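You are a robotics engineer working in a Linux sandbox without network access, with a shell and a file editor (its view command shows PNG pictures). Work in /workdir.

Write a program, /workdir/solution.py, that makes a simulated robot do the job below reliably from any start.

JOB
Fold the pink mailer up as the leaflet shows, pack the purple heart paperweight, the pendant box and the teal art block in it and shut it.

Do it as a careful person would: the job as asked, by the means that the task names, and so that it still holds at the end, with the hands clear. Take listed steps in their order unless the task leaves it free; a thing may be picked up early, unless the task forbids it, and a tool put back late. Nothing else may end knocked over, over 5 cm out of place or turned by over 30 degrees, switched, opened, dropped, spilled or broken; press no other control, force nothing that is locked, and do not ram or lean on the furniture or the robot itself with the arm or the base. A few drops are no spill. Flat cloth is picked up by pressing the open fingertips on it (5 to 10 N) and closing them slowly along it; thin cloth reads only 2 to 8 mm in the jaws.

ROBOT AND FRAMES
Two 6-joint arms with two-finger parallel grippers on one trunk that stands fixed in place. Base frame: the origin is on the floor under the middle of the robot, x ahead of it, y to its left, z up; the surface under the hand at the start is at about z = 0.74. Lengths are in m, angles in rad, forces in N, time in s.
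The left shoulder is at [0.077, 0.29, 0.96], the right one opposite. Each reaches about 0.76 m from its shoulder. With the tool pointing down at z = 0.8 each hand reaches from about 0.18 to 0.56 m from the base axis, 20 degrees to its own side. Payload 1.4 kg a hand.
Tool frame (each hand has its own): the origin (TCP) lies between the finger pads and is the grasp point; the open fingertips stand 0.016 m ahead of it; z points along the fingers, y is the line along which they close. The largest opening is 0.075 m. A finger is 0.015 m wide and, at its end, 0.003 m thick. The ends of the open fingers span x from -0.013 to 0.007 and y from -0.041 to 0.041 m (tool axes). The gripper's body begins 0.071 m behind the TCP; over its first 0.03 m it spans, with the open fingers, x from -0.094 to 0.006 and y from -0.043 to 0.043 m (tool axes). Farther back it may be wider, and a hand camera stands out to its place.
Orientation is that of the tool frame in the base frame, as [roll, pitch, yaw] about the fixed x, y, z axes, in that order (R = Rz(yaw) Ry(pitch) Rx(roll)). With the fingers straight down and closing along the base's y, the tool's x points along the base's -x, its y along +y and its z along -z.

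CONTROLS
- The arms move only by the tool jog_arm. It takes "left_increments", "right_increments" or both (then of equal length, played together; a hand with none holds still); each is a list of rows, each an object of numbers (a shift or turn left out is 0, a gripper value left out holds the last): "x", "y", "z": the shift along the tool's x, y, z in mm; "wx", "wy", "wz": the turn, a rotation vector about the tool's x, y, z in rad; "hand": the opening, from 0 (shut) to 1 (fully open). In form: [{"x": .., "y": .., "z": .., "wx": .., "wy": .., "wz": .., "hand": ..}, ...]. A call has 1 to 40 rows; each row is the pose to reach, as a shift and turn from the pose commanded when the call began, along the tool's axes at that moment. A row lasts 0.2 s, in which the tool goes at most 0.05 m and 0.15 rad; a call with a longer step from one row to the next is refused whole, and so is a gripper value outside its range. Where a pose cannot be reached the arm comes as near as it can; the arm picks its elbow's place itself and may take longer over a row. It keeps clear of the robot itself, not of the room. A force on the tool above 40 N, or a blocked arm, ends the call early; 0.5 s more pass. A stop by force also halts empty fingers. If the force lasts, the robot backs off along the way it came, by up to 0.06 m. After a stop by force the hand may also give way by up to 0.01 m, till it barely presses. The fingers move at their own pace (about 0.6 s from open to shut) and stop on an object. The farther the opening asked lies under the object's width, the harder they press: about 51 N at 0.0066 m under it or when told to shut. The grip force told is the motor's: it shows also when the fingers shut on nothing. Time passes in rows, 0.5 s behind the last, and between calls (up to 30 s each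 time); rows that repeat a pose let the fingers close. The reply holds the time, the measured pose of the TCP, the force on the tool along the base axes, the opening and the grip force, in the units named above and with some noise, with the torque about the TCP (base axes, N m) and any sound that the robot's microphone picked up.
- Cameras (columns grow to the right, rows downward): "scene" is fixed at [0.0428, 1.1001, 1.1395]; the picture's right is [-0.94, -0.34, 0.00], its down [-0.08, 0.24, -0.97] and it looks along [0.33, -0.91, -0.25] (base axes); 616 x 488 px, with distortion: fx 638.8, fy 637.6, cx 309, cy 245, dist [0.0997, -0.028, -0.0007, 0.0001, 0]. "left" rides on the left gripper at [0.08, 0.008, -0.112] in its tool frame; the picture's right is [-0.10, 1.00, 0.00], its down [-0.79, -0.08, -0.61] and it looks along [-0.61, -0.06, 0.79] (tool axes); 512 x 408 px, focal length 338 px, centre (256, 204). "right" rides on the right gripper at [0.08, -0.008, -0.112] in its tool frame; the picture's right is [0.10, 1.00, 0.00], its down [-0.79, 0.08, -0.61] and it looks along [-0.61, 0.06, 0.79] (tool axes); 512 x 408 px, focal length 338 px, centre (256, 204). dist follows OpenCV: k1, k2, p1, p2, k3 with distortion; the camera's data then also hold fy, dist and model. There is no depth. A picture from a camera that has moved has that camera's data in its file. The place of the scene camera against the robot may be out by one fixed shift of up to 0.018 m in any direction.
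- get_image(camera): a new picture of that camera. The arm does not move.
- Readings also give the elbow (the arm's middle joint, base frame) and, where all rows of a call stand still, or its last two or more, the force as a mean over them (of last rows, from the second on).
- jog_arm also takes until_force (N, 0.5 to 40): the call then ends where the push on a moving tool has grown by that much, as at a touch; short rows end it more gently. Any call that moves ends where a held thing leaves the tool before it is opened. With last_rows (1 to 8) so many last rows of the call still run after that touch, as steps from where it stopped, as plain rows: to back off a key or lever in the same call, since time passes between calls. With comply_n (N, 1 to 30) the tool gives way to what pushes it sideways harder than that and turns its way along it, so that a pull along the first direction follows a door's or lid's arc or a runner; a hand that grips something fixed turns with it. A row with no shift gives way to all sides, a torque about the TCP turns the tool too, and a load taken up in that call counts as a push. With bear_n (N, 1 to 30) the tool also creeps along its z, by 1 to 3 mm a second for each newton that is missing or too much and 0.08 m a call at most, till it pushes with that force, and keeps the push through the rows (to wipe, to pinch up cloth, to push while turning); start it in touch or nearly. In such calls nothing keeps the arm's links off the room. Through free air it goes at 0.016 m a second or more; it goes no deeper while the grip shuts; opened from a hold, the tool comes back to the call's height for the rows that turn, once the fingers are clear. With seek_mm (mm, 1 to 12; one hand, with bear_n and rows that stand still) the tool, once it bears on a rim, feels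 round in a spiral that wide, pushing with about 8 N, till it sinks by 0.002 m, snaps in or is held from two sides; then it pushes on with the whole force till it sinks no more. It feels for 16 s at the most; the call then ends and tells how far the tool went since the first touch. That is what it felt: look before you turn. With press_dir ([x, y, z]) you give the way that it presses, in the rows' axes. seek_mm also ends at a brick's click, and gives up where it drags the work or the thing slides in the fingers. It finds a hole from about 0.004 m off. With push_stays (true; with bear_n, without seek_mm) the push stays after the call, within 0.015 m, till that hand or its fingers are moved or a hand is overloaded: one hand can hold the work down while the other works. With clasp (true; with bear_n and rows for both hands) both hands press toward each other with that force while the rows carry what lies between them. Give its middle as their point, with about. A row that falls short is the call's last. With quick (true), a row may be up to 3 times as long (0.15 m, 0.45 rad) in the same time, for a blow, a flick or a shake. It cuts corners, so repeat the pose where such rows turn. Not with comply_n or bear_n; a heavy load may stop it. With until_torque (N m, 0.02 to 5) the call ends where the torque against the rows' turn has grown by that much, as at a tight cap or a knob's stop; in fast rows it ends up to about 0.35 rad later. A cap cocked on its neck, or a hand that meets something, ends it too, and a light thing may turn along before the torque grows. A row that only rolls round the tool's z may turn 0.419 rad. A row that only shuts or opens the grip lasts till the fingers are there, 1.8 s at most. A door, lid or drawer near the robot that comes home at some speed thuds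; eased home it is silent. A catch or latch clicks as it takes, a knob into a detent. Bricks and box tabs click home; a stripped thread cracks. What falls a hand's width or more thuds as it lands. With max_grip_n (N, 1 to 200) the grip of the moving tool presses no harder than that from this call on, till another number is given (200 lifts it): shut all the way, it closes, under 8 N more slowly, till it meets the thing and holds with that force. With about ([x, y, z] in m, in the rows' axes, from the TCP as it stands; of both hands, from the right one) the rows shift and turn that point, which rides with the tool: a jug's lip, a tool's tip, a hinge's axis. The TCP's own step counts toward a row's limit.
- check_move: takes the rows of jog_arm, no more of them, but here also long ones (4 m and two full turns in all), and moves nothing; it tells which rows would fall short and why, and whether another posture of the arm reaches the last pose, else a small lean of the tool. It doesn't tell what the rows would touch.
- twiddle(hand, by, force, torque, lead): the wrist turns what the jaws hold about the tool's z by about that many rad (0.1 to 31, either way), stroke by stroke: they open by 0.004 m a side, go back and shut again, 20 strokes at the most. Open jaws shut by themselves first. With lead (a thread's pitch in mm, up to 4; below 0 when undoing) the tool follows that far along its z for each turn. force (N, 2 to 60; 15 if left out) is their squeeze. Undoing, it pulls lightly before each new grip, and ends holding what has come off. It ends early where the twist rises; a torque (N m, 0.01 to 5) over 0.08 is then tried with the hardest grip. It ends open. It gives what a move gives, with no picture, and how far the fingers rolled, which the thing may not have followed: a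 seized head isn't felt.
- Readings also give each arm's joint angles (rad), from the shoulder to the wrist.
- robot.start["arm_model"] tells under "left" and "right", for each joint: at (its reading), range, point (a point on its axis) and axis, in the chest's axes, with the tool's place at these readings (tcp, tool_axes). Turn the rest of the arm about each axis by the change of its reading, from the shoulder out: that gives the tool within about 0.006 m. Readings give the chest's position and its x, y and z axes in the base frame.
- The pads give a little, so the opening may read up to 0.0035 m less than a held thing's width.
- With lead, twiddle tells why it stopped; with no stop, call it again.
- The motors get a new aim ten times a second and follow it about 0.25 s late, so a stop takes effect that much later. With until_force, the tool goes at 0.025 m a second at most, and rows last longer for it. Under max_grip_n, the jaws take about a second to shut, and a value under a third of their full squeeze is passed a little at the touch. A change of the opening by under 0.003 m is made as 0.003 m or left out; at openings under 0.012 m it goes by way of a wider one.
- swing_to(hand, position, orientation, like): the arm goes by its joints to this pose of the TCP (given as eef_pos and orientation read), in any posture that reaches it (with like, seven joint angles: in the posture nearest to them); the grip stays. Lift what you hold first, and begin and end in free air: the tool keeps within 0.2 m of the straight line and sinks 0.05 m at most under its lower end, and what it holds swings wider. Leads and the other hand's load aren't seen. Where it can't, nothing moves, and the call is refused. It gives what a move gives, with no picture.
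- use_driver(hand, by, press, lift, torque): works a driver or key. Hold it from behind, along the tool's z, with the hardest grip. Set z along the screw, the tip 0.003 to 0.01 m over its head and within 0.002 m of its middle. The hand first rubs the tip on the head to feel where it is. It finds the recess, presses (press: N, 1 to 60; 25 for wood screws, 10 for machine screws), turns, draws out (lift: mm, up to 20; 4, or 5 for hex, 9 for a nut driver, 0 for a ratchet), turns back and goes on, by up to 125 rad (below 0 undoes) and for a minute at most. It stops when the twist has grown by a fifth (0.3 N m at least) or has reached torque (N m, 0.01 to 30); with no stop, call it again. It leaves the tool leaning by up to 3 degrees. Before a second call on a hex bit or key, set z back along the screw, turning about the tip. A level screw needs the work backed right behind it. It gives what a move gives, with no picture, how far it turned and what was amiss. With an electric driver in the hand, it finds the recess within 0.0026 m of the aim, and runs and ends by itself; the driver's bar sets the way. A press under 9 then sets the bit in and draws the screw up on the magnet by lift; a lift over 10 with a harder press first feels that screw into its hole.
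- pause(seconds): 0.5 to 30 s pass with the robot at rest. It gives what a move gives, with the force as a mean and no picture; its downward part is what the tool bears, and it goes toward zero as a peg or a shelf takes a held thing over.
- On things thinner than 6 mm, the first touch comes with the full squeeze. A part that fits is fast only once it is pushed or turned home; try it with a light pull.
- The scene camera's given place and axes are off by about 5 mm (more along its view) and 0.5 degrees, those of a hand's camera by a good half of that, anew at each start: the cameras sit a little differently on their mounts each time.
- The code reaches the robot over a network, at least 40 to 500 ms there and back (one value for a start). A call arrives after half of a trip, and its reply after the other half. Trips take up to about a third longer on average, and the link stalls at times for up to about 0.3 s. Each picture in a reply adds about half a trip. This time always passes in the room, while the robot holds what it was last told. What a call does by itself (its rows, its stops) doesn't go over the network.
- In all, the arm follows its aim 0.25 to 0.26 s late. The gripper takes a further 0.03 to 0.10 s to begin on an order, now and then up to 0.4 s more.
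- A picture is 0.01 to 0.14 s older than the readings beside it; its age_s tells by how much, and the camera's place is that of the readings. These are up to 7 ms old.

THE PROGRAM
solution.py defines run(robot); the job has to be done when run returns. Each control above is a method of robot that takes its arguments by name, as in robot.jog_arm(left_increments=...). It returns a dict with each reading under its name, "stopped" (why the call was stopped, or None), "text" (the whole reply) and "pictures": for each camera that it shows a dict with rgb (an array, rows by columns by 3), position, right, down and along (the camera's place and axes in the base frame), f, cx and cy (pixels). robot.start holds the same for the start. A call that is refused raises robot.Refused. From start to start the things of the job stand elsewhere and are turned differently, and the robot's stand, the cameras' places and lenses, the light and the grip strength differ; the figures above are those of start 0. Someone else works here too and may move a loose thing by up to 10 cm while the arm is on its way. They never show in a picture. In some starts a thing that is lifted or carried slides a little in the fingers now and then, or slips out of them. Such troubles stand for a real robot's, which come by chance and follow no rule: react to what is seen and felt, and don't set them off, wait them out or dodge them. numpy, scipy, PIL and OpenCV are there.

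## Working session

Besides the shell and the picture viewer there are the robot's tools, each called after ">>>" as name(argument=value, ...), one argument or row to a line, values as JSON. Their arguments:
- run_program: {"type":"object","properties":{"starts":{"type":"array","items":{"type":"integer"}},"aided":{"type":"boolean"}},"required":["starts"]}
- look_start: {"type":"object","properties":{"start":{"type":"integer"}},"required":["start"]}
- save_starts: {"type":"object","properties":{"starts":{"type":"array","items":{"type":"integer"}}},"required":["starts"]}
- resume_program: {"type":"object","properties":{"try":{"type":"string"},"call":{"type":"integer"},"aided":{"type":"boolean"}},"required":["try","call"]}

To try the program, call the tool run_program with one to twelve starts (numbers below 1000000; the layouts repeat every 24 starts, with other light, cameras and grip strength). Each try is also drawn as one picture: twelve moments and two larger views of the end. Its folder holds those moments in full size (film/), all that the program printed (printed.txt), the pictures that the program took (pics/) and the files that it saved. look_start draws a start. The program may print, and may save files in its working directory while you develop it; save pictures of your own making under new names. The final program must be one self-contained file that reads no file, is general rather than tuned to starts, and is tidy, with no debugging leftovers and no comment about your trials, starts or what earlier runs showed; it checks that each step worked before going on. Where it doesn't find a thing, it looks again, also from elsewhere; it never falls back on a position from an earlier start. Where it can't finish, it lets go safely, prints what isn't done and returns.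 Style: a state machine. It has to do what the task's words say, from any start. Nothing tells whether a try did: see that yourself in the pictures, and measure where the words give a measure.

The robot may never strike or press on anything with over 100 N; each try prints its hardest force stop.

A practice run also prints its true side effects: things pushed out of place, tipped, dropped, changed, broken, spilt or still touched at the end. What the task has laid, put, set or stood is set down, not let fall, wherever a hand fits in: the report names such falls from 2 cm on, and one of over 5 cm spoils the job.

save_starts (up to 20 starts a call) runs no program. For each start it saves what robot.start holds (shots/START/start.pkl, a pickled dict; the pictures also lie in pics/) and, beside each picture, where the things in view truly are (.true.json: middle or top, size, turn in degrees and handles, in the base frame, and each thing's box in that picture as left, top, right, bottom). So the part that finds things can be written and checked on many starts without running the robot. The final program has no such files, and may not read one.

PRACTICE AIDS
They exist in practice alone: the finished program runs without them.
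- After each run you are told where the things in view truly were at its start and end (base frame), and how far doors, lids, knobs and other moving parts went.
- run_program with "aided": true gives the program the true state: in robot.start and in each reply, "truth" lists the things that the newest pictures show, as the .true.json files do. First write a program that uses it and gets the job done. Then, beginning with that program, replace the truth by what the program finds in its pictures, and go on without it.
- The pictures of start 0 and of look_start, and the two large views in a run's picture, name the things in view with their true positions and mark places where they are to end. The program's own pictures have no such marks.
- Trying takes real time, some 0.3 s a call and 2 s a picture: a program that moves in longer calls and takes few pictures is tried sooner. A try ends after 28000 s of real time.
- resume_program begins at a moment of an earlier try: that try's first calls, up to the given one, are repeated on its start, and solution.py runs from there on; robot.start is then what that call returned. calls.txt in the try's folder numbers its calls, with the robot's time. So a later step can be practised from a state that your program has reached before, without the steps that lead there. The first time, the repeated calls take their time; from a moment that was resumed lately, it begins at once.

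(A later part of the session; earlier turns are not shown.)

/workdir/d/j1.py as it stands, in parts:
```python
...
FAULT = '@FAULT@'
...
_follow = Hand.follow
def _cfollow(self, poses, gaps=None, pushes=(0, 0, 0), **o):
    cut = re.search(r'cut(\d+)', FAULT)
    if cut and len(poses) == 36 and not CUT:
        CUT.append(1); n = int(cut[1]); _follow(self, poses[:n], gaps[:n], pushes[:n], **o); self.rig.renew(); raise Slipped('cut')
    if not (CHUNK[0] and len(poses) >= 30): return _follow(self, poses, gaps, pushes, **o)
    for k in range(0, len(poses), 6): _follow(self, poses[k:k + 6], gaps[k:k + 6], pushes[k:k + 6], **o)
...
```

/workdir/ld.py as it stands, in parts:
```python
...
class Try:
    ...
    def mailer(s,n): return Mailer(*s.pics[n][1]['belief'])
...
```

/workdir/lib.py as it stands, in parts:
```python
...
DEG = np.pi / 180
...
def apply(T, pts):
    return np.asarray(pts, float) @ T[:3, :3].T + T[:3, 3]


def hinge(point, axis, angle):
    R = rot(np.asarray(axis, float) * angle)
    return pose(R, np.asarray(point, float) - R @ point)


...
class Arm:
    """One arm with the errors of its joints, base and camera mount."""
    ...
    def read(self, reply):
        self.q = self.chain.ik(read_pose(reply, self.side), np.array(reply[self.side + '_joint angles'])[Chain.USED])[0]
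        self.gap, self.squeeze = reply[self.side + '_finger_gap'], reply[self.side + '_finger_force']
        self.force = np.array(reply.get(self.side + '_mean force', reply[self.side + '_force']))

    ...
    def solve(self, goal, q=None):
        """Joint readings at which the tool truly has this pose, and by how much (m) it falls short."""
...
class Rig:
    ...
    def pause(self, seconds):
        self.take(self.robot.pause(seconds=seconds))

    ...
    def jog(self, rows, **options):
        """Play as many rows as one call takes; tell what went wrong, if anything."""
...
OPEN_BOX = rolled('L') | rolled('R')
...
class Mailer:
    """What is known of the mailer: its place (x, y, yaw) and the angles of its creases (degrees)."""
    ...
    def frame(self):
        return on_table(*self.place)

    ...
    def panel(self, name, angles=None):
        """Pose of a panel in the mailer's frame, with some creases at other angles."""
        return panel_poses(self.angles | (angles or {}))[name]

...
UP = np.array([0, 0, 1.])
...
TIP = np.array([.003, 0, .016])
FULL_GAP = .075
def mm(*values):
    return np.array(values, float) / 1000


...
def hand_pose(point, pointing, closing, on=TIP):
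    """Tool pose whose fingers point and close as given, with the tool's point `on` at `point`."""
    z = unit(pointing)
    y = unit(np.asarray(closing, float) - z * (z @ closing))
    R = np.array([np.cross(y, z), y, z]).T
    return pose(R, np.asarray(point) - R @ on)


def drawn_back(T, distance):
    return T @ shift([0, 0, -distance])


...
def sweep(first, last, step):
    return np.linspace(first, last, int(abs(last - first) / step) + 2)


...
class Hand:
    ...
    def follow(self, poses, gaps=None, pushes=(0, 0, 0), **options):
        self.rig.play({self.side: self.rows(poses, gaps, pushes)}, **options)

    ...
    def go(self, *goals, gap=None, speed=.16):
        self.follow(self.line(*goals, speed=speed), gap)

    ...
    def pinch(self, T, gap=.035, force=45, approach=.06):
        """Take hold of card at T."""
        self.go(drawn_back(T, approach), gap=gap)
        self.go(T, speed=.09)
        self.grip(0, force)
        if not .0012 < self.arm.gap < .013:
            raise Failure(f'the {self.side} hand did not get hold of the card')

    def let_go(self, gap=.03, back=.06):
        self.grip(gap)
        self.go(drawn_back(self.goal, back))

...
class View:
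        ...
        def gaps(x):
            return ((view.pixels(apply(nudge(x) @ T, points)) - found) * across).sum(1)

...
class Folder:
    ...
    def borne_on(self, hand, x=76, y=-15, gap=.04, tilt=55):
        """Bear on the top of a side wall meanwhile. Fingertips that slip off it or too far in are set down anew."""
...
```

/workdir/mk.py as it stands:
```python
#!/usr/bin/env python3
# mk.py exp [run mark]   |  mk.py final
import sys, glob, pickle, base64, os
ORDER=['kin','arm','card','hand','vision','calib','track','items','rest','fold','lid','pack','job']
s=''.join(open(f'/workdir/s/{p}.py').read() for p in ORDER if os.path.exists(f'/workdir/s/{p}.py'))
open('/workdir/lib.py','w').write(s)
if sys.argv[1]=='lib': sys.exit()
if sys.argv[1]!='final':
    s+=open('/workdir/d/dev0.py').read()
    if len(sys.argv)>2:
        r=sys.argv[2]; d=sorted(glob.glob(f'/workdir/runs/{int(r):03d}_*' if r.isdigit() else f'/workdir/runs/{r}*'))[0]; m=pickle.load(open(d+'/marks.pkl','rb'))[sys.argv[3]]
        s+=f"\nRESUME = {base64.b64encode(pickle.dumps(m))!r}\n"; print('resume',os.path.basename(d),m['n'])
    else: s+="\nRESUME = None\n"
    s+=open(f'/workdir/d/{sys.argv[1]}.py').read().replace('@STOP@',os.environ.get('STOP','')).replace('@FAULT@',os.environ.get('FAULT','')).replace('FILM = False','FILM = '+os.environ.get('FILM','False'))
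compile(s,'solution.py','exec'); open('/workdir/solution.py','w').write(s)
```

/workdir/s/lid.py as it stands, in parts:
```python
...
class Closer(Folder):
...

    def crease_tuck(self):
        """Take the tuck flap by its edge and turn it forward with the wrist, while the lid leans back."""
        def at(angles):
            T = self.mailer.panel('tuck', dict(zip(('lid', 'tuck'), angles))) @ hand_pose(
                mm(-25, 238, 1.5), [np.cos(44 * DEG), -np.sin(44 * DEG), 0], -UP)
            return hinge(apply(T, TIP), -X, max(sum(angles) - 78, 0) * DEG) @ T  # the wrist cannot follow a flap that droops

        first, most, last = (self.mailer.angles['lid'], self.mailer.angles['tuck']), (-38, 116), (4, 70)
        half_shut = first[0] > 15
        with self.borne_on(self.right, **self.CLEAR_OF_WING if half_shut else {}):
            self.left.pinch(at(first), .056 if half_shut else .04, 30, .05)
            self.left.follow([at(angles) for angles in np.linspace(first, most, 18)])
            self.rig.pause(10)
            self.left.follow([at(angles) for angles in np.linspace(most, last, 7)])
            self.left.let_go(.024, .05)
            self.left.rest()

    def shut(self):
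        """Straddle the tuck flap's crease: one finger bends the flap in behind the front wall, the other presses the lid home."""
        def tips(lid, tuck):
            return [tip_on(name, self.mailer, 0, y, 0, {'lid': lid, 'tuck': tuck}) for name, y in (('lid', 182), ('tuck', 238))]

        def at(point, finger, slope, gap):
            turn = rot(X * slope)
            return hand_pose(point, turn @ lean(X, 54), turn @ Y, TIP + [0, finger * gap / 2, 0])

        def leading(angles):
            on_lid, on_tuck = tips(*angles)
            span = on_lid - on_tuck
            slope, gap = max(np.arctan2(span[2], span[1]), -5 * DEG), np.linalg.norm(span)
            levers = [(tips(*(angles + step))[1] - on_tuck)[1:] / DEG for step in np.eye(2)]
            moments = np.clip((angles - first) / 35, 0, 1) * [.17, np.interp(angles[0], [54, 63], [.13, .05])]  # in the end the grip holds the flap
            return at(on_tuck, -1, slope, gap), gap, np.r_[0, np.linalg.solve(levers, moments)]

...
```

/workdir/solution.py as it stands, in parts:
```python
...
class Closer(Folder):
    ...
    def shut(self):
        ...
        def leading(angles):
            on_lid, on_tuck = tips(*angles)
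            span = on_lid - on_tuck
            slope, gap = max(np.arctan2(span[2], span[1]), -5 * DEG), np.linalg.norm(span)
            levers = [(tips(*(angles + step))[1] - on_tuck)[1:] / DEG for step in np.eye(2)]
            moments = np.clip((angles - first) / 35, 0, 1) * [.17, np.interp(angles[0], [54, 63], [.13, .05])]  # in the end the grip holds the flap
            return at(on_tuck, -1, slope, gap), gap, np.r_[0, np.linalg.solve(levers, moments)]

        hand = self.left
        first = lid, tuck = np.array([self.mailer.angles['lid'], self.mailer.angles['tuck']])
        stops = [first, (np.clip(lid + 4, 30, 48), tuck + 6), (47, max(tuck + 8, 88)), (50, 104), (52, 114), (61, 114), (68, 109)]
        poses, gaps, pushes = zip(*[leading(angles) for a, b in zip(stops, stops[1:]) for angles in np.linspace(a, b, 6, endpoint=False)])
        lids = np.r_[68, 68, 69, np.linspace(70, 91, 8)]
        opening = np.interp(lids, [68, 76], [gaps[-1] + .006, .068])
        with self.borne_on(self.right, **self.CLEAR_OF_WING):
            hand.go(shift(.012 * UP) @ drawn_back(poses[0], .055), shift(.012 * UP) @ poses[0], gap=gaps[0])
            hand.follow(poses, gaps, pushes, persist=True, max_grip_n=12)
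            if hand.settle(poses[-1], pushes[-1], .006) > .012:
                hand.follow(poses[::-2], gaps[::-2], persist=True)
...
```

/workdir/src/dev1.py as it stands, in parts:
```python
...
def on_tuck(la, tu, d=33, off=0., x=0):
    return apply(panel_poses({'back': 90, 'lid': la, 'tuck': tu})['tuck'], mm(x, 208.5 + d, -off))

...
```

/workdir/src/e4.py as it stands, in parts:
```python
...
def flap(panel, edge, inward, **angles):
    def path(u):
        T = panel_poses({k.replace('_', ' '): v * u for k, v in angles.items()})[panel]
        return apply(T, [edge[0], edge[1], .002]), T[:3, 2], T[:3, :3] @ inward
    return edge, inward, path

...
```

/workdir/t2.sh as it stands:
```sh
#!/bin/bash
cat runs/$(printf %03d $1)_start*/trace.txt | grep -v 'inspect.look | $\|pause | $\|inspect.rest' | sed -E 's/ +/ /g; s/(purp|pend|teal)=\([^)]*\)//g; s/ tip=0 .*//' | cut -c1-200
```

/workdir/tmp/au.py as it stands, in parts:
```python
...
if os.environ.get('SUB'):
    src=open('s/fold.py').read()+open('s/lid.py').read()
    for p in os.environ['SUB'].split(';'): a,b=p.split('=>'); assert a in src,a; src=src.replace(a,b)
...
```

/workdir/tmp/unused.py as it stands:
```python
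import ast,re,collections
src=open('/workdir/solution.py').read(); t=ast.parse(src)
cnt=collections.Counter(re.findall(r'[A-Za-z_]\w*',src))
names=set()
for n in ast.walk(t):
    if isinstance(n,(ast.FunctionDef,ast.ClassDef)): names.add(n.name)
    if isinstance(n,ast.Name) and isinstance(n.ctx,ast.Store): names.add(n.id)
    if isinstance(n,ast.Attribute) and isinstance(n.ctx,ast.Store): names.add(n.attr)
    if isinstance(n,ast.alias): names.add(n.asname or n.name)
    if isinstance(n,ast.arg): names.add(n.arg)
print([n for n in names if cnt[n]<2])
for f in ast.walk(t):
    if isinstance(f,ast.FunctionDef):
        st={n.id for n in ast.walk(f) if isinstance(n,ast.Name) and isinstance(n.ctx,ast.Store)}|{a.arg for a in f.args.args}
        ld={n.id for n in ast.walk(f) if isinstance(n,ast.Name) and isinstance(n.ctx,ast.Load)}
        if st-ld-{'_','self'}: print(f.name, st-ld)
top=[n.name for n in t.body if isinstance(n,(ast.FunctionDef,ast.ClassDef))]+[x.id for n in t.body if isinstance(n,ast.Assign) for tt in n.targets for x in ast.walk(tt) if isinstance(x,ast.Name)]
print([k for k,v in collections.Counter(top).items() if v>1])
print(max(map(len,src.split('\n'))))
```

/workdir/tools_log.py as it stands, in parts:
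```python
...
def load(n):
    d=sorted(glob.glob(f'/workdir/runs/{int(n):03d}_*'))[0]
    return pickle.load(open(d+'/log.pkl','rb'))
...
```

```bash
cd /workdir && cat > tmp/e1.py <<'EOF'
from tmp.ed import *
s = open('s/lid.py').read()
a = s.index('    def crease_tuck'); b = s.index('    def shut')
open('s/lid.py', 'w').write(s[:a] + '''    def on_tuck(self, lid, tuck):
        return self.mailer.panel('tuck', {'lid': lid, 'tuck': tuck}) @ hand_pose(mm(-25, 238, 1.5), [np.cos(44 * DEG), -np.sin(44 * DEG), 0], -UP)

    def scoop_up(self, lid, tuck, upright=-12):
        """Lift a half-shut lid by its drooping flap, on the lower of the open fingers, and close them on the flap."""
        poses = []
        for angle in sweep(lid, upright, 4):
            T = self.on_tuck(angle, tuck)
            poses.append(drawn_back(hinge(apply(T, TIP), -X, (angle - upright) * DEG) @ T, -.012))
        self.left.go(drawn_back(poses[0], .06), gap=FULL_GAP)
        self.left.go(poses[0], speed=.08)
        self.left.follow(poses, np.linspace(FULL_GAP, .03, len(poses)), persist=True)
        self.left.pinch(poses[-1], .03, 30, 0)
        return upright, tuck

    def crease_tuck(self):
        """Take the tuck flap by its edge and turn it forward with the wrist, while the lid leans back."""
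        first, most, last = (self.mailer.angles['lid'], self.mailer.angles['tuck']), (-38, 116), (4, 70)
        half_shut = first[0] > 15
        with self.borne_on(self.right, **self.CLEAR_OF_WING if half_shut else {}):
            if half_shut:
                first = self.scoop_up(*first)
            else:
                self.left.pinch(self.on_tuck(*first), .04, 30, .05)
            self.left.follow([self.on_tuck(*angles) for angles in np.linspace(first, most, 18)])
            self.rig.pause(10)
            self.left.follow([self.on_tuck(*angles) for angles in np.linspace(most, last, 7)])
            self.left.let_go(.024, .05)
            self.left.rest()

''' + s[b:])
sub('lid', """            on_lid, on_tuck = tips(*angles)
            span = on_lid - on_tuck""", """            on_lid, on_flap = tips(*angles)
            span = on_lid - on_flap""")
sub('lid', "[1] - on_tuck)[1:]", "[1] - on_flap)[1:]")
sub('lid', "return at(on_tuck, -1", "return at(on_flap, -1")
EOF
./py tmp/e1.py; ./py mk.py lib; cat > tmp/q.py <<'EOF'
from ld import *
def on(m,l,t): return m.panel('tuck', dict(lid=l,tuck=t)) @ hand_pose(mm(-25, 238, 1.5), [np.cos(44 * DEG), -np.sin(44 * DEG), 0], -UP)
arms=[]
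for k in (1008,3074,12371):
    mk=pickle.load(open(f'runs/098_start{k}/marks.pkl','rb'))['tuck_lid1']
    a=Arm(mk['start'],'left'); a.__dict__.update(mk['arms']['left']); arms.append(a)
def path(m,lid,tuck,up,rest):
    P=[]
    for an in np.linspace(lid,up,4):
        T=on(m,an,tuck); P.append(drawn_back(hinge(apply(T, TIP), -X, (an - up) * DEG) @ T, -.012))
    return [drawn_back(P[0],.06)]+P if not rest else [on(m,-3,0),on(m,-38,116),on(m,4,70),drawn_back(on(m,4,70),.05)]
for up,first,rest in ((-12,(32,62),0),(-12,(50,62),0),(-12,(62,62),0),(-18,(50,62),0),(-18,(62,62),0),(0,(0,0),1)):
    print(up,first,rest,end=': ')
    for yaw in (-105,-98,-90,-82,-75):
        row=''
        for x in range(360,481,15):
            m=Mailer([x/1000,-.005,yaw*DEG],OPEN_BOX); ok=0
            for a in arms:
                q=a.aim_q; good=True
                for T in path(m,*first,up,rest):
                    q,s=a.solve(m.frame@T,q)
                    if s>.004: good=False;break
                ok+=good
            row+=str(ok)
        print('  ',yaw,row,end='')
    print()
EOF
./py tmp/q.py; FAULT=borrow,jam STOP='press|tuck_flap3|tuck_lid3' ./py mk.py j1 098_start1008 tuck_lid1
```

```text
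-12 (32, 62) 0:    -105 333333333   -98 333333333   -90 333333333   -82 333333333   -75 333333333
-12 (50, 62) 0:    -105 333333333   -98 333333333   -90 333333333   -82 333333333   -75 333333333
-12 (62, 62) 0:    -105 333333333   -98 233333333   -90 333333333   -82 333333333   -75 333333333
-18 (50, 62) 0:    -105 333333333   -98 333333333   -90 333333333   -82 333333333   -75 333333333
-18 (62, 62) 0:    -105 333333333   -98 333333333   -90 333333333   -82 333333333   -75 333333333
0 (0, 0) 1:    -105 333320000   -98 333333100   -90 333333331   -82 233333333   -75 333333333
resume 098_start1008 492
```

>>> resume_program(
  try="097_start1008",
  call=488,
  aided=true,
)

```text
start 1008: the program ran to its end; ended at 1097 s after 64 calls; force stops 0; side effects: none; picture: runs/108_start1008/film.png
truly, at the start (base frame, m): pink mailer middle [0.405, -0.06, 0.741], turned -68.0 degrees; purple heart paperweight middle [0.484, 0.293, 0.748], turned 101.0 degrees; pink mailer inside top [0.408, -0.058, 0.743], turned -68.0 degrees; pendant box middle [0.691, 0.121, 0.748], turned 87.0 degrees; teal art block middle [0.436, -0.408, 0.748], turned 35.0 degrees; pink mailer left inner wall middle [0.337, 0.109, 0.741], turned to -0.0 degrees (shut 90.0, open 0.0); pink mailer left wall top middle [0.349, 0.08, 0.741], turned to -0.0 degrees (shut 90.0, open 0.0); pink mailer left outer wall middle [0.361, 0.05, 0.741], turned to -0.0 degrees (shut 90.0, open 0.0); pink mailer left front ear middle [0.291, 0.011, 0.741], turned to -0.0 degrees (shut 90.0, open 0.0); pink mailer left back ear middle [0.438, 0.069, 0.741], turned to 0.0 degrees (shut 90.0, open 0.0); pink mailer front wall middle [0.33, -0.089, 0.741], turned to 0.0 degrees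 (shut 90.0, open 0.0); pink mailer left lid wing middle [0.517, 0.091, 0.741], turned to 0.0 degrees (shut 90.0, open 0.0); pink mailer back wall middle [0.479, -0.03, 0.741], turned to -0.0 degrees (shut 90.0, open 0.0); pink mailer lid middle [0.553, 0.0, 0.741], turned to -0.0 degrees (shut 90.0, open 0.0); pink mailer right front ear middle [0.371, -0.189, 0.741], turned to -0.0 degrees (shut 90.0, open 0.0); pink mailer right outer wall middle [0.448, -0.169, 0.741], turned to -0.0 degrees (shut 90.0, open 0.0)
truly, at the end (base frame, m): pink mailer left wall top middle [0.424, 0.092, 0.799], turned to 93.4 degrees (shut 90.0, open 0.0); pink mailer right wall top middle [0.423, -0.078, 0.799], turned to 94.8 degrees (shut 90.0, open 0.0); pink mailer left outer wall middle [0.424, 0.095, 0.771], turned to 89.5 degrees (shut 90.0, open 0.0); pink mailer left lid wing middle [0.425, 0.081, 0.776], turned to 98.4 degrees (shut 90.0, open 0.0); pink mailer left inner wall middle [0.424, 0.088, 0.771], turned to 85.9 degrees (shut 90.0, open 0.0); pink mailer right outer wall middle [0.423, -0.082, 0.771], turned to 89.5 degrees (shut 90.0, open 0.0); pink mailer right lid wing middle [0.424, -0.067, 0.776], turned to 97.4 degrees (shut 90.0, open 0.0); pink mailer right inner wall middle [0.423, -0.075, 0.771], turned to 84.5 degrees (shut 90.0, open 0.0); pink mailer lid middle [0.424, 0.007, 0.797], turned to 91.5 degrees (shut 90.0, open 0.0); pink mailer front wall middle [0.371, 0.007, 0.77], turned to 89.3 degrees (shut 90.0, open 0.0); pink mailer tuck flap middle [0.374, 0.007, 0.769], turned to 88.0 degrees (shut 90.0, open 0.0); pink mailer back wall middle [0.474, 0.007, 0.771], turned to 91.1 degrees (shut 90.0, open 0.0); gold paste cup middle [0.41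, 0.49, 0.768], turned -40.0 degrees; small riser cup middle [0.493, 0.49, 0.76], turned -20.0 degrees; mailer leaflet middle [0.659, -0.443, 0.873], turned -105.0 degrees
truly, parts that move: pink mailer left inner wall turns from 90 (shut) to 0 (open) degrees: -0 at the start, -0 to 85.9 on the way, 85.9 at the end; pink mailer left wall top turns from 90 (shut) to 0 (open) degrees: -0 at the start, -0 to 94.6 on the way, 93.4 at the end; pink mailer left outer wall turns from 90 (shut) to 0 (open) degrees: -0 at the start, -0 to 89.5 on the way, 89.5 at the end; pink mailer left front ear turns from 90 (shut) to 0 (open) degrees: -0 at the start, -0 to -0 on the way, -0 at the end; pink mailer left back ear turns from 90 (shut) to 0 (open) degrees: 0 at the start, 0 to 0 on the way, 0 at the end; pink mailer front wall turns from 90 (shut) to 0 (open) degrees: 0 at the start, 0 to 89.8 on the way, 89.3 at the end; pink mailer left lid wing turns from 90 (shut) to 0 (open) degrees: 0 at the start, 0 to 98.5 on the way, 98.4 at the end; pink mailer back wall turns from 90 (shut) to 0 (open) degrees: -0 at the start, -0 to 91.1 on the way, 91.1 at the end
Trying to tuck the lid in: the lid jams
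```

```bash
cd /workdir && ./t2.sh 108 | tail -n +10 | grep -v "borne_on.bear\|park\|rise" | cut -c1-130
```

```text
 504 977 shut | lid=67 tuck=116 wR=106 M=423,-1,-89,t0 |l [ 2 -28 81] d[2 0 2] g33.1/4 F4
 505 981 shut | lid=34 tuck=68 wR=97 M=423,-1,-90,t0 |l [ 0 45 169] d[ 0 0 -1] g47.9/0 F2
 506 982 withdraw.free | |l [ 1 45 169] d[ 1 0 -1] g47.9/0 F0
 507 984 withdraw.free.grip | |l [ 1 45 169] d[ 1 0 -1] g74.9/0 F0
 508 985 withdraw.free | |l [-56 46 207] d[ 0 -1 -3] g74.9/0 F0
 509 986 withdraw.free | M=423,-1,-89,t0 |r [ 81 -12 64] d[-1 0 -1] g60.0/0 F1
 510 988 withdraw.free | |r [148 -11 91] d[ 2 1 -2] g60.0/0 F3
 # BELIEF [434. -2. -90.] lid=34 tuck=61 back earR=86 wingR=100 topL=78 innerL=101 wingL=102
MARK tuck_flap2 518
 519 1007 borne_on | |r [ 83 -14 87] d[-1 -2 3] g60.0/0 F0
 520 1009 borne_on | |r [ 84 -12 65] d[0 0 1] g60.0/0 F1
 523 1015 crease_tuck.scoop_up | |l [-60 -58 160] d[-1 0 -1] g74.9/0 F0
 524 1017 crease_tuck.scoop_up | |l [-17 -27 133] d[ 0 -1 -1] g74.9/0 F2
 525 1020 crease_tuck.scoop_up | B=88 lid=-11 tuck=77 |l [-15 57 174] d[1 1 4] g30.0/0 F3
 526 1021 crease_tuck.scoop_up.pinch | |l [-15 57 174] d[1 1 3] g30.0/0 F2
 527 1022 crease_tuck.scoop_up.pinch | |l [-15 57 174] d[1 1 3] g30.0/0 F2
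 528 1024 crease_tuck.scoop_up.pinch.grip | lid=-9 tuck=60 M=423,-1,-90,t0 |l [-15 55 171] d[ 1 -1 1] g2.3/27 F1
 529 1029 crease_tuck | lid=-24 tuck=106 M=423,-1,-89,t0 |l [-16 78 153] d[ 9 -5 9] g2.3/28 F5
 531 1042 crease_tuck | B=90 lid=12 tuck=61 |l [-15 10 162] d[10 -6 -4] g2.3/27 F7
 532 1043 crease_tuck.let_go.grip | lid=4 |l [-24 16 165] d[ 1 0 -2] g24.3/0 F2
 533 1044 crease_tuck.let_go | |l [-62 -17 174] d[-1 0 -2] g24.3/0 F2
 534 1048 crease_tuck.rest | |l [-161 -91 216] d[-1 1 1] g74.5/0 F2
 535 1050 borne_on | |r [134 -31 131] d[ 0 1 -3] g60.0/0 F1
 # BELIEF [436. -2. -89.] lid=6 tuck=58 back earR=86 wingR=100 topL=78 innerL=101 wingL=100
MARK tuck_lid2 539
 540 1063 borne_on | |r [ 83 -13 86] d[-1 -1 2] g60.4/0 F1
 541 1064 borne_on | |r [ 84 -12 64] d[0 0 0] g60.4/0 F2
 544 1070 shut | |l [ -1 39 186] d[-1 -2 4] g50.5/0 F1
 545 1078 shut | lid=66 tuck=116 wR=138 |l [ 3 -28 85] d[3 1 6] g33.1/3 F8
 546 1080 shut._fsettle.settle | |l [ 2 -27 85] d[2 2 6] g33.1/3 F8
 547 1081 shut._fsettle.settle | wR=139 |l [ 1 -26 86] d[1 3 7] g33.1/3 F8
 548 1082 shut._fsettle.settle | wR=142 |l [ 1 -26 85] d[1 3 6] g33.4/4 F9
 549 1084 borne_on    | lid=78 tuck=105 wR=97 M=422,4,-90,t0 |r [133 -31 132] d[-1 1 -2] g60.4/0 F0
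 550 1087 shut    | lid=92 tuck=88 M=423,7,-90,t0 |l [ 0 -51 56] d[0 3 1] g68.4/0 F4
 551 1089 shut | |l [ -1 -50 56] d[-1 4 1] g68.4/0 F6
 552 1090 shut | |l [-75 -61 108] d[-3 1 0] g68.4/0 F1
 # BELIEF [434. 5. -90.] tuck=98 back earR=86 wingR=100 topL=78 innerL=101 wingL=98
MARK press_lid_home1 556
MARK end 556
SEQ tuck_lid tuck_flap tuck_lid
```

```bash
cd /workdir && cat > tmp/e1.py <<'EOF'
from tmp.ed import *
sub('lid', "* DEG) @ T, -.012))", "* DEG) @ T, np.interp(angle, [upright, lid], [0, -.012])))")
EOF
./py tmp/e1.py; FAULT=borrow,blind STOP='press' ./py mk.py j1 098_start1008 tuck_lid1; sed -i 's/\[54, 63\], \[.13, .05\]/[54, 63], [.14, .17]/; s/(61, 114), (68, 109)/(61, 112), (68, 106)/' solution.py; grep -c "\[.14, .17\]" solution.py
```

```text
resume 098_start1008 492
1
```

>>> resume_program(
  try="097_start1008",
  call=488,
  aided=true,
)

```text
start 1008: the program ran to its end; ended at 986 s after 17 calls; force stops 0; side effects: none; picture: runs/109_start1008/film.png
truly, at the start (base frame, m): pink mailer middle [0.405, -0.06, 0.741], turned -68.0 degrees; purple heart paperweight middle [0.484, 0.293, 0.748], turned 101.0 degrees; pink mailer inside top [0.408, -0.058, 0.743], turned -68.0 degrees; pendant box middle [0.691, 0.121, 0.748], turned 87.0 degrees; teal art block middle [0.436, -0.408, 0.748], turned 35.0 degrees; pink mailer left inner wall middle [0.337, 0.109, 0.741], turned to -0.0 degrees (shut 90.0, open 0.0); pink mailer left wall top middle [0.349, 0.08, 0.741], turned to -0.0 degrees (shut 90.0, open 0.0); pink mailer left outer wall middle [0.361, 0.05, 0.741], turned to -0.0 degrees (shut 90.0, open 0.0); pink mailer left front ear middle [0.291, 0.011, 0.741], turned to -0.0 degrees (shut 90.0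, open 0.0); pink mailer left back ear middle [0.438, 0.069, 0.741], turned to 0.0 degrees (shut 90.0, open 0.0); pink mailer front wall middle [0.33, -0.089, 0.741], turned to 0.0 degrees (shut 90.0, open 0.0); pink mailer left lid wing middle [0.517, 0.091, 0.741], turned to 0.0 degrees (shut 90.0, open 0.0); pink mailer back wall middle [0.479, -0.03, 0.741], turned to -0.0 degrees (shut 90.0, open 0.0); pink mailer lid middle [0.553, 0.0, 0.741], turned to -0.0 degrees (shut 90.0, open 0.0); pink mailer right front ear middle [0.371, -0.189, 0.741], turned to -0.0 degrees (shut 90.0, open 0.0); pink mailer right outer wall middle [0.448, -0.169, 0.741], turned to -0.0 degrees (shut 90.0, open 0.0)
truly, at the end (base frame, m): pink mailer middle [0.425, 0.002, 0.741], turned -90.0 degrees; purple heart paperweight middle [0.414, 0.041, 0.751], turned 135.0 degrees; pink mailer inside top [0.429, 0.002, 0.743], turned -90.0 degrees; pendant box middle [0.452, -0.022, 0.751], turned -180.0 degrees; teal art block middle [0.406, -0.022, 0.751], turned 0.0 degrees; pink mailer left wall top middle [0.425, 0.087, 0.799], turned to 94.1 degrees (shut 90.0, open 0.0); pink mailer left lid wing middle [0.426, 0.076, 0.776], turned to 96.8 degrees (shut 90.0, open 0.0); pink mailer left inner wall middle [0.425, 0.083, 0.771], turned to 85.2 degrees (shut 90.0, open 0.0); pink mailer left outer wall middle [0.425, 0.09, 0.771], turned to 89.5 degrees (shut 90.0, open 0.0); pink mailer right wall top middle [0.425, -0.083, 0.799], turned to 94.8 degrees (shut 90.0, open 0.0); pink mailer front wall middle [0.373, 0.002, 0.77], turned to 89.3 degrees (shut 90.0, open 0.0); pink mailer tuck flap middle [0.376, 0.002, 0.769], turned to 88.1 degrees (shut 90.0, open 0.0); pink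 mailer lid middle [0.426, 0.002, 0.797], turned to 91.5 degrees (shut 90.0, open 0.0); pink mailer right outer wall middle [0.425, -0.087, 0.771], turned to 89.5 degrees (shut 90.0, open 0.0); pink mailer right lid wing middle [0.426, -0.072, 0.776], turned to 97.3 degrees (shut 90.0, open 0.0); pink mailer right inner wall middle [0.425, -0.08, 0.771], turned to 84.4 degrees (shut 90.0, open 0.0)
truly, parts that move: pink mailer left inner wall turns from 90 (shut) to 0 (open) degrees: -0 at the start, -0 to 85.2 on the way, 85.2 at the end; pink mailer left wall top turns from 90 (shut) to 0 (open) degrees: -0 at the start, -0 to 94.6 on the way, 94.1 at the end; pink mailer left outer wall turns from 90 (shut) to 0 (open) degrees: -0 at the start, -0 to 89.5 on the way, 89.5 at the end; pink mailer left front ear turns from 90 (shut) to 0 (open) degrees: -0 at the start, -0 to -0 on the way, -0 at the end; pink mailer left back ear turns from 90 (shut) to 0 (open) degrees: 0 at the start, 0 to 0 on the way, 0 at the end; pink mailer front wall turns from 90 (shut) to 0 (open) degrees: 0 at the start, 0 to 89.7 on the way, 89.3 at the end; pink mailer left lid wing turns from 90 (shut) to 0 (open) degrees: 0 at the start, 0 to 98.5 on the way, 96.8 at the end; pink mailer back wall turns from 90 (shut) to 0 (open) degrees: -0 at the start, -0 to 91.2 on the way, 91.2 at the end
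```

```bash
cd /workdir && ./t2.sh 109 | tail -n +9 | cut -c1-170
```

```text
 503 969 shut | |l [ -1 54 189] d[-1 -2 4] g50.2/0 F0
 504 977 shut  | wL=97 lid=66 tuck=116 wR=99 M=424,-1,-90,t0 |l [ 0 -24 84] d[0 5 5] g35.0/1 F5
 505 978 shut.settle | tuck=113 |l [ 0 -26 82] d[0 4 3] g35.0/2 F3
 506 980 borne_on    | wR=97 M=428,1,-90,t0 |r [136 -33 133] d[ 2 -1 -1] g60.0/0 F2
 507 984 shut    | lid=92 tuck=88 M=425,2,-90,t0 |l [ 0 -51 55] d[0 4 1] g68.0/0 F5
 508 985 shut | |l [ 1 -50 55] d[1 5 1] g68.0/0 F6
 509 986 shut | |l [-73 -61 104] d[ 0 1 -3] g68.0/0 F2
MARK end 509
SEQ tuck_lid
```

```bash
cd /workdir && cat > tmp/patch_j1.py <<'EOF'
s = open('d/j1.py').read()
s = s.replace("""    cut = re.search""", """    if 'fake' in FAULT and len(poses) == 36 and not CUT:
        CUT.append(1); _follow(self, poses[:25], gaps[:25], pushes[:25], **o); real = self.rig.robot.r; jog = real.jog_arm; L = self.rig.robot
        class Fake:
            def __getattr__(s, n):
                if n != 'jog_arm': return getattr(real, n)
                def f(**k):
                    r = jog(**k, until_force=.5); L.r = real
                    if r['stopped']: r['stopped'] = r['stopped'].split(':')[0] + ': the held thing left the tool'
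                    return r
                return f
        L.r = Fake()
        return _follow(self, poses[25:], gaps[25:], pushes[25:], **o)
    cut = re.search""")
open('d/j1.py', 'w').write(s)
EOF
./py tmp/patch_j1.py; FAULT=borrow,blind,fake STOP='press' ./py mk.py j1 098_start1008 tuck_lid1
```

```text
resume 098_start1008 492
```

>>> resume_program(
  try="097_start1008",
  call=488,
  aided=true,
)

```text
start 1008: the program ran to its end; ended at 990 s after 21 calls; force stops 0; side effects: none; picture: runs/110_start1008/film.png
truly, at the start (base frame, m): pink mailer middle [0.405, -0.06, 0.741], turned -68.0 degrees; purple heart paperweight middle [0.484, 0.293, 0.748], turned 101.0 degrees; pink mailer inside top [0.408, -0.058, 0.743], turned -68.0 degrees; pendant box middle [0.691, 0.121, 0.748], turned 87.0 degrees; teal art block middle [0.436, -0.408, 0.748], turned 35.0 degrees; pink mailer left inner wall middle [0.337, 0.109, 0.741], turned to -0.0 degrees (shut 90.0, open 0.0); pink mailer left wall top middle [0.349, 0.08, 0.741], turned to -0.0 degrees (shut 90.0, open 0.0); pink mailer left outer wall middle [0.361, 0.05, 0.741], turned to -0.0 degrees (shut 90.0, open 0.0); pink mailer left front ear middle [0.291, 0.011, 0.741], turned to -0.0 degrees (shut 90.0, open 0.0); pink mailer left back ear middle [0.438, 0.069, 0.741], turned to 0.0 degrees (shut 90.0, open 0.0); pink mailer front wall middle [0.33, -0.089, 0.741], turned to 0.0 degrees (shut 90.0, open 0.0); pink mailer left lid wing middle [0.517, 0.091, 0.741], turned to 0.0 degrees (shut 90.0, open 0.0); pink mailer back wall middle [0.479, -0.03, 0.741], turned to -0.0 degrees (shut 90.0, open 0.0); pink mailer lid middle [0.553, 0.0, 0.741], turned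 to -0.0 degrees (shut 90.0, open 0.0); pink mailer right front ear middle [0.371, -0.189, 0.741], turned to -0.0 degrees (shut 90.0, open 0.0); pink mailer right outer wall middle [0.448, -0.169, 0.741], turned to -0.0 degrees (shut 90.0, open 0.0)
truly, at the end (base frame, m): pink mailer middle [0.423, 0.001, 0.741], turned -89.0 degrees; purple heart paperweight middle [0.413, 0.04, 0.751], turned 136.0 degrees; pink mailer inside top [0.427, 0.001, 0.743], turned -89.0 degrees; pendant box middle [0.451, -0.022, 0.751], turned -179.0 degrees; teal art block middle [0.406, -0.023, 0.751], turned 1.0 degrees; pink mailer left wall top middle [0.421, 0.086, 0.799], turned to 94.3 degrees (shut 90.0, open 0.0); pink mailer left lid wing middle [0.423, 0.075, 0.776], turned to 98.4 degrees (shut 90.0, open 0.0); pink mailer left inner wall middle [0.421, 0.083, 0.771], turned to 85.0 degrees (shut 90.0, open 0.0); pink mailer left outer wall middle [0.421, 0.09, 0.771], turned to 89.5 degrees (shut 90.0, open 0.0); pink mailer right wall top middle [0.425, -0.084, 0.799], turned to 94.9 degrees (shut 90.0, open 0.0); pink mailer lid middle [0.423, 0.001, 0.797], turned to 91.4 degrees (shut 90.0, open 0.0); pink mailer front wall middle [0.371, 0.0, 0.77], turned to 89.2 degrees (shut 90.0, open 0.0); pink mailer tuck flap middle [0.374, 0.0, 0.769], turned to 88.2 degrees (shut 90.0, open 0.0); pink mailer right outer wall middle [0.425, -0.087, 0.771], turned to 89.5 degrees (shut 90.0, open 0.0); pink mailer right lid wing middle [0.426, -0.073, 0.776], turned to 97.4 degrees (shut 90.0, open 0.0); pink mailer right inner wall middle [0.425, -0.08, 0.771], turned to 84.4 degrees (shut 90.0, open 0.0)
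truly, parts that move: pink mailer left inner wall turns from 90 (shut) to 0 (open) degrees: -0 at the start, -0 to 85 on the way, 85 at the end; pink mailer left wall top turns from 90 (shut) to 0 (open) degrees: -0 at the start, -0 to 94.6 on the way, 94.3 at the end; pink mailer left outer wall turns from 90 (shut) to 0 (open) degrees: -0 at the start, -0 to 89.5 on the way, 89.5 at the end; pink mailer left front ear turns from 90 (shut) to 0 (open) degrees: -0 at the start, -0 to -0 on the way, -0 at the end; pink mailer left back ear turns from 90 (shut) to 0 (open) degrees: 0 at the start, 0 to 0 on the way, 0 at the end; pink mailer front wall turns from 90 (shut) to 0 (open) degrees: 0 at the start, 0 to 89.7 on the way, 89.2 at the end; pink mailer left lid wing turns from 90 (shut) to 0 (open) degrees: 0 at the start, 0 to 98.5 on the way, 98.4 at the end; pink mailer back wall turns from 90 (shut) to 0 (open) degrees: -0 at the start, -0 to 91.3 on the way, 91.3 at the end
STOP 505 shut stopped in row 2 (left hand): the held thing left the tool
```

```bash
cd /workdir && ./t2.sh 110 | tail -n +8 | cut -c1-170
```

```text
 502 965 borne_on.bear | |r [ 82 -12 65] d[-2 0 1] g60.0/0 F19
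 503 969 shut | |l [ -1 55 188] d[-1 -2 3] g50.2/0 F0
 504 974 shut | lid=52 tuck=116 wR=100 |l [ 1 -21 99] d[ 1 -1 0] g34.2/8 F3
 505 976 shut | M=423,-1,-89,t0 STOP stopped in row 2 (left hand): the held thing left the tool
 506 976 shut.renew.swing | 
 507 977 shut.renew.swing | lid=53
 508 980 shut | lid=60 |l [ 2 -26 84] d[2 3 5] g37.2/9 F3
 509 982 shut.settle | lid=65 |l [ 0 -27 82] d[0 2 3] g35.0/7 F3
 510 984 borne_on | |r [135 -32 130] d[ 1 0 -4] g60.0/0 F2
 511 987 shut    | lid=91 tuck=88 wR=97 M=423,1,-89,t0 |l [ 0 -50 56] d[0 5 1] g68.4/0 F4
 512 988 shut | |l [ 0 -49 56] d[0 6 1] g68.4/0 F6
 513 990 shut | |l [-72 -60 105] d[ 1 2 -2] g68.4/0 F2
MARK end 513
SEQ tuck_lid
```

```bash
cd /workdir && cp -r s s_bak110 && ./py mk.py final && ./py tmp/unused.py; cp solution.py tmp/final_b.py; grep -n "Slipped" solution.py | cut -c1-140; ./py -c "print([20004+1009*k for k in range(12)])"
```

```text
['__getitem__']
[]
177
138:class Slipped(Failure):
302:                    raise Slipped(trouble) if 'left the tool' in trouble else Failure(trouble)
1365:        except Slipped:  # card has settled between the other hand's fingers
1391:        with suppress(Slipped):  # the inner wall may snap in ahead of the finger
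1407:        with suppress(Slipped):
1832:        except Slipped:
[20004, 21013, 22022, 23031, 24040, 25049, 26058, 27067, 28076, 29085, 30094, 31103]
```

>>> run_program(
  starts=[20004,21013,22022,23031,24040,25049,26058,27067,28076,29085,30094,31103],
)

```text
start 20004: the program ran to its end; ended at 1076 s after 552 calls; force stops 0; side effects: none; picture: runs/111_start20004/film.png
truly, at the start (base frame, m): pink mailer middle [0.408, -0.047, 0.741], turned -93.0 degrees; purple heart paperweight middle [0.336, 0.128, 0.748], turned -157.0 degrees; pink mailer inside top [0.412, -0.048, 0.743], turned -93.0 degrees; pendant box middle [0.608, 0.159, 0.748], turned -143.0 degrees; teal art block middle [0.394, -0.347, 0.748], turned -40.0 degrees; small riser cup middle [0.41, 0.525, 0.76], turned -90.0 degrees; gold paste cup middle [0.41, 0.44, 0.768], turned -40.0 degrees; silver paste cup middle [0.493, 0.525, 0.768], turned 10.0 degrees; small riser cup middle [0.493, 0.44, 0.76], turned -20.0 degrees; pink mailer right front ear middle [0.323, -0.15, 0.741], turned to -0.0 degrees (shut 90.0, open 0.0); pink mailer right wall top middle [0.4, -0.197, 0.741], turned to -0.0 degrees (shut 90.0, open 0.0); pink mailer right outer wall middle [0.402, -0.165, 0.741], turned to -0.0 degrees (shut 90.0, open 0.0); pink mailer right inner wall middle [0.398, -0.228, 0.741], turned to -0.0 degrees (shut 90.0, open 0.0); pink mailer front wall middle [0.328, -0.043, 0.741], turned to 0.0 degrees (shut 90.0, open 0.0); small riser cup middle [0.576, 0.525, 0.76], turned 50.0 degrees; red paste cup middle [0.576, 0.44, 0.768], turned -90.0 degrees
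truly, at the end (base frame, m): pink mailer right wall top middle [0.425, -0.099, 0.799], turned to 94.5 degrees (shut 90.0, open 0.0); pink mailer left wall top middle [0.438, 0.071, 0.799], turned to 93.8 degrees (shut 90.0, open 0.0); pink mailer right outer wall middle [0.425, -0.103, 0.771], turned to 89.5 degrees (shut 90.0, open 0.0); pink mailer right lid wing middle [0.427, -0.089, 0.776], turned to 96.9 degrees (shut 90.0, open 0.0); pink mailer left outer wall middle [0.438, 0.074, 0.771], turned to 89.5 degrees (shut 90.0, open 0.0); pink mailer right inner wall middle [0.425, -0.095, 0.771], turned to 84.8 degrees (shut 90.0, open 0.0); pink mailer left lid wing middle [0.438, 0.059, 0.776], turned to 98.4 degrees (shut 90.0, open 0.0); pink mailer left inner wall middle [0.437, 0.067, 0.771], turned to 85.4 degrees (shut 90.0, open 0.0); pink mailer lid middle [0.432, -0.014, 0.797], turned to 91.5 degrees (shut 90.0, open 0.0); pink mailer front wall middle [0.38, -0.01, 0.77], turned to 89.3 degrees (shut 90.0, open 0.0); pink mailer tuck flap middle [0.383, -0.011, 0.769], turned to 88.1 degrees (shut 90.0, open 0.0); pink mailer back wall middle [0.482, -0.018, 0.771], turned to 91.2 degrees (shut 90.0, open 0.0); gold paste cup middle [0.41, 0.44, 0.768], turned -40.0 degrees; red paste cup middle [0.576, 0.44, 0.768], turned -90.0 degrees; small riser cup middle [0.41, 0.525, 0.76], turned -90.0 degrees
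truly, parts that move: pink mailer right front ear turns from 90 (shut) to 0 (open) degrees: -0 at the start, -25.7 to 158 on the way, 89.4 at the end; pink mailer right wall top turns from 90 (shut) to 0 (open) degrees: -0 at the start, -0 to 95.1 on the way, 94.5 at the end; pink mailer right outer wall turns from 90 (shut) to 0 (open) degrees: -0 at the start, -0 to 90.4 on the way, 89.5 at the end; pink mailer right inner wall turns from 90 (shut) to 0 (open) degrees: -0 at the start, -0 to 108.3 on the way, 84.8 at the end; pink mailer front wall turns from 90 (shut) to 0 (open) degrees: 0 at the start, 0 to 145.6 on the way, 89.3 at the end; pink mailer right back ear turns from 90 (shut) to 0 (open) degrees: 0 at the start, -0.1 to 148.9 on the way, 89.5 at the end; pink mailer back wall turns from 90 (shut) to 0 (open) degrees: -0 at the start, -0 to 91.3 on the way, 91.2 at the end; pink mailer left inner wall turns from 90 (shut) to 0 (open) degrees: -0 at the start, -0 to 111 on the way, 85.4 at the end
Trying to pack the three things: the purple heart paperweight is not between the fingers
The mailer is folded, packed and shut.

start 21013: the program ran to its end; ended at 1175 s after 693 calls; force stops 0; side effects: none; picture: runs/111_start21013/film.png
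truly, at the start (base frame, m): pink mailer middle [0.361, -0.119, 0.741], turned -74.0 degrees; purple heart paperweight middle [0.356, 0.189, 0.748], turned 20.0 degrees; pink mailer inside top [0.365, -0.118, 0.743], turned -74.0 degrees; pendant box middle [0.706, 0.13, 0.748], turned -39.0 degrees; teal art block middle [0.351, -0.415, 0.748], turned -125.0 degrees; gold paste cup middle [0.36, 0.44, 0.768], turned -40.0 degrees; pink mailer right wall top middle [0.403, -0.263, 0.741], turned to -0.0 degrees (shut 90.0, open 0.0); pink mailer right front ear middle [0.315, -0.244, 0.741], turned to -0.0 degrees (shut 90.0, open 0.0); pink mailer right outer wall middle [0.394, -0.232, 0.741], turned to -0.0 degrees (shut 90.0, open 0.0); pink mailer right inner wall middle [0.411, -0.293, 0.741], turned to -0.0 degrees (shut 90.0, open 0.0); small riser cup middle [0.36, 0.525, 0.76], turned -90.0 degrees; small riser cup middle [0.443, 0.44, 0.76], turned -20.0 degrees; pink mailer right back ear middle [0.467, -0.2, 0.741], turned to 0.0 degrees (shut 90.0, open 0.0); silver paste cup middle [0.443, 0.525, 0.768], turned 10.0 degrees; pink mailer front wall middle [0.284, -0.141, 0.741], turned to 0.0 degrees (shut 90.0, open 0.0); pink mailer back wall middle [0.438, -0.097, 0.741], turned to -0.0 degrees (shut 90.0, open 0.0)
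truly, at the end (base frame, m): pink mailer left wall top middle [0.42, 0.082, 0.799], turned to 93.1 degrees (shut 90.0, open 0.0); pink mailer right wall top middle [0.418, -0.088, 0.799], turned to 93.8 degrees (shut 90.0, open 0.0); pink mailer left outer wall middle [0.42, 0.085, 0.771], turned to 89.5 degrees (shut 90.0, open 0.0); pink mailer left lid wing middle [0.421, 0.072, 0.776], turned to 96.5 degrees (shut 90.0, open 0.0); pink mailer left inner wall middle [0.42, 0.078, 0.771], turned to 86.2 degrees (shut 90.0, open 0.0); pink mailer right outer wall middle [0.418, -0.092, 0.771], turned to 89.5 degrees (shut 90.0, open 0.0); pink mailer right lid wing middle [0.419, -0.078, 0.776], turned to 96.6 degrees (shut 90.0, open 0.0); pink mailer right inner wall middle [0.418, -0.084, 0.771], turned to 85.5 degrees (shut 90.0, open 0.0); pink mailer lid middle [0.419, -0.003, 0.797], turned to 91.4 degrees (shut 90.0, open 0.0); pink mailer front wall middle [0.367, -0.003, 0.77], turned to 89.2 degrees (shut 90.0, open 0.0); pink mailer tuck flap middle [0.37, -0.003, 0.769], turned to 88.1 degrees (shut 90.0, open 0.0); pink mailer back wall middle [0.47, -0.003, 0.771], turned to 91.2 degrees (shut 90.0, open 0.0); gold paste cup middle [0.36, 0.44, 0.768], turned -40.0 degrees; small riser cup middle [0.443, 0.44, 0.76], turned -20.0 degrees; red paste cup middle [0.526, 0.44, 0.768], turned -90.0 degrees; small riser cup middle [0.36, 0.525, 0.76], turned -90.0 degrees
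truly, parts that move: pink mailer right wall top turns from 90 (shut) to 0 (open) degrees: -0 at the start, -0 to 95.6 on the way, 93.8 at the end; pink mailer right front ear turns from 90 (shut) to 0 (open) degrees: -0 at the start, -16.6 to 159.4 on the way, 89.4 at the end; pink mailer right outer wall turns from 90 (shut) to 0 (open) degrees: -0 at the start, -0 to 90.4 on the way, 89.5 at the end; pink mailer right inner wall turns from 90 (shut) to 0 (open) degrees: -0 at the start, -0 to 111.3 on the way, 85.5 at the end; pink mailer right back ear turns from 90 (shut) to 0 (open) degrees: 0 at the start, -0.1 to 146.1 on the way, 89.5 at the end; pink mailer front wall turns from 90 (shut) to 0 (open) degrees: 0 at the start, 0 to 142.3 on the way, 89.2 at the end; pink mailer back wall turns from 90 (shut) to 0 (open) degrees: -0 at the start, -0 to 91.3 on the way, 91.2 at the end; pink mailer right lid wing turns from 90 (shut) to 0 (open) degrees: 0 at the start, -0.1 to 172 on the way, 96.6 at the end
Trying to move the pendant box out of the way: the pendant box is not between the fingers
Trying to pack the three things: the pendant box is not between the fingers
Trying to pack the three things: the pendant box is not between the fingers
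Trying to pack the three things: the pendant box is not between the fingers
The mailer is folded, packed and shut.

start 22022: the program ran to its end; ended at 1161 s after 557 calls; force stops 0; side effects: none; picture: runs/111_start22022/film.png
truly, at the start (base frame, m): pink mailer middle [0.467, 0.013, 0.741], turned 123.0 degrees; purple heart paperweight middle [0.429, 0.232, 0.748], turned -171.0 degrees; pink mailer inside top [0.463, 0.011, 0.743], turned 123.0 degrees; pendant box middle [0.684, 0.107, 0.748], turned 132.0 degrees; teal art block middle [0.471, -0.484, 0.748], turned 168.0 degrees; pink mailer left lid wing middle [0.385, -0.156, 0.741], turned to 0.0 degrees (shut 90.0, open 0.0); pink mailer right inner wall middle [0.369, 0.166, 0.741], turned to 0.0 degrees (shut 90.0, open 0.0); pink mailer right back ear middle [0.342, 0.061, 0.741], turned to 0.0 degrees (shut 90.0, open 0.0); pink mailer right wall top middle [0.386, 0.139, 0.741], turned to -0.0 degrees (shut 90.0, open 0.0); pink mailer right outer wall middle [0.403, 0.112, 0.741], turned to -0.0 degrees (shut 90.0, open 0.0); pink mailer tuck flap middle [0.269, -0.113, 0.741], turned to -0.0 degrees (shut 90.0, open 0.0); pink mailer lid middle [0.332, -0.073, 0.741], turned to -0.0 degrees (shut 90.0, open 0.0); pink mailer right lid wing middle [0.279, 0.009, 0.741], turned to 0.0 degrees (shut 90.0, open 0.0); pink mailer left back ear middle [0.458, -0.12, 0.741], turned to 0.0 degrees (shut 90.0, open 0.0); pink mailer right front ear middle [0.475, 0.146, 0.741], turned to -0.0 degrees (shut 90.0, open 0.0); pink mailer back wall middle [0.399, -0.03, 0.741], turned to -0.0 degrees (shut 90.0, open 0.0)
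truly, at the end (base frame, m): pink mailer left wall top middle [0.438, 0.093, 0.799], turned to 93.5 degrees (shut 90.0, open 0.0); pink mailer right wall top middle [0.423, -0.076, 0.799], turned to 94.8 degrees (shut 90.0, open 0.0); pink mailer left lid wing middle [0.438, 0.082, 0.776], turned to 97.9 degrees (shut 90.0, open 0.0); pink mailer left outer wall middle [0.438, 0.097, 0.771], turned to 89.5 degrees (shut 90.0, open 0.0); pink mailer left inner wall middle [0.437, 0.09, 0.771], turned to 85.7 degrees (shut 90.0, open 0.0); pink mailer right outer wall middle [0.423, -0.08, 0.771], turned to 89.5 degrees (shut 90.0, open 0.0); pink mailer right lid wing middle [0.425, -0.066, 0.776], turned to 97.9 degrees (shut 90.0, open 0.0); pink mailer right inner wall middle [0.424, -0.073, 0.771], turned to 84.4 degrees (shut 90.0, open 0.0); pink mailer lid middle [0.431, 0.008, 0.797], turned to 91.5 degrees (shut 90.0, open 0.0); pink mailer front wall middle [0.379, 0.013, 0.77], turned to 89.2 degrees (shut 90.0, open 0.0); pink mailer tuck flap middle [0.382, 0.013, 0.769], turned to 88.0 degrees (shut 90.0, open 0.0); pink mailer back wall middle [0.481, 0.004, 0.771], turned to 91.2 degrees (shut 90.0, open 0.0); gold paste cup middle [0.41, 0.39, 0.768], turned -40.0 degrees; small riser cup middle [0.493, 0.39, 0.76], turned -20.0 degrees; red paste cup middle [0.576, 0.39, 0.768], turned -90.0 degrees; small riser cup middle [0.41, 0.475, 0.76], turned -90.0 degrees
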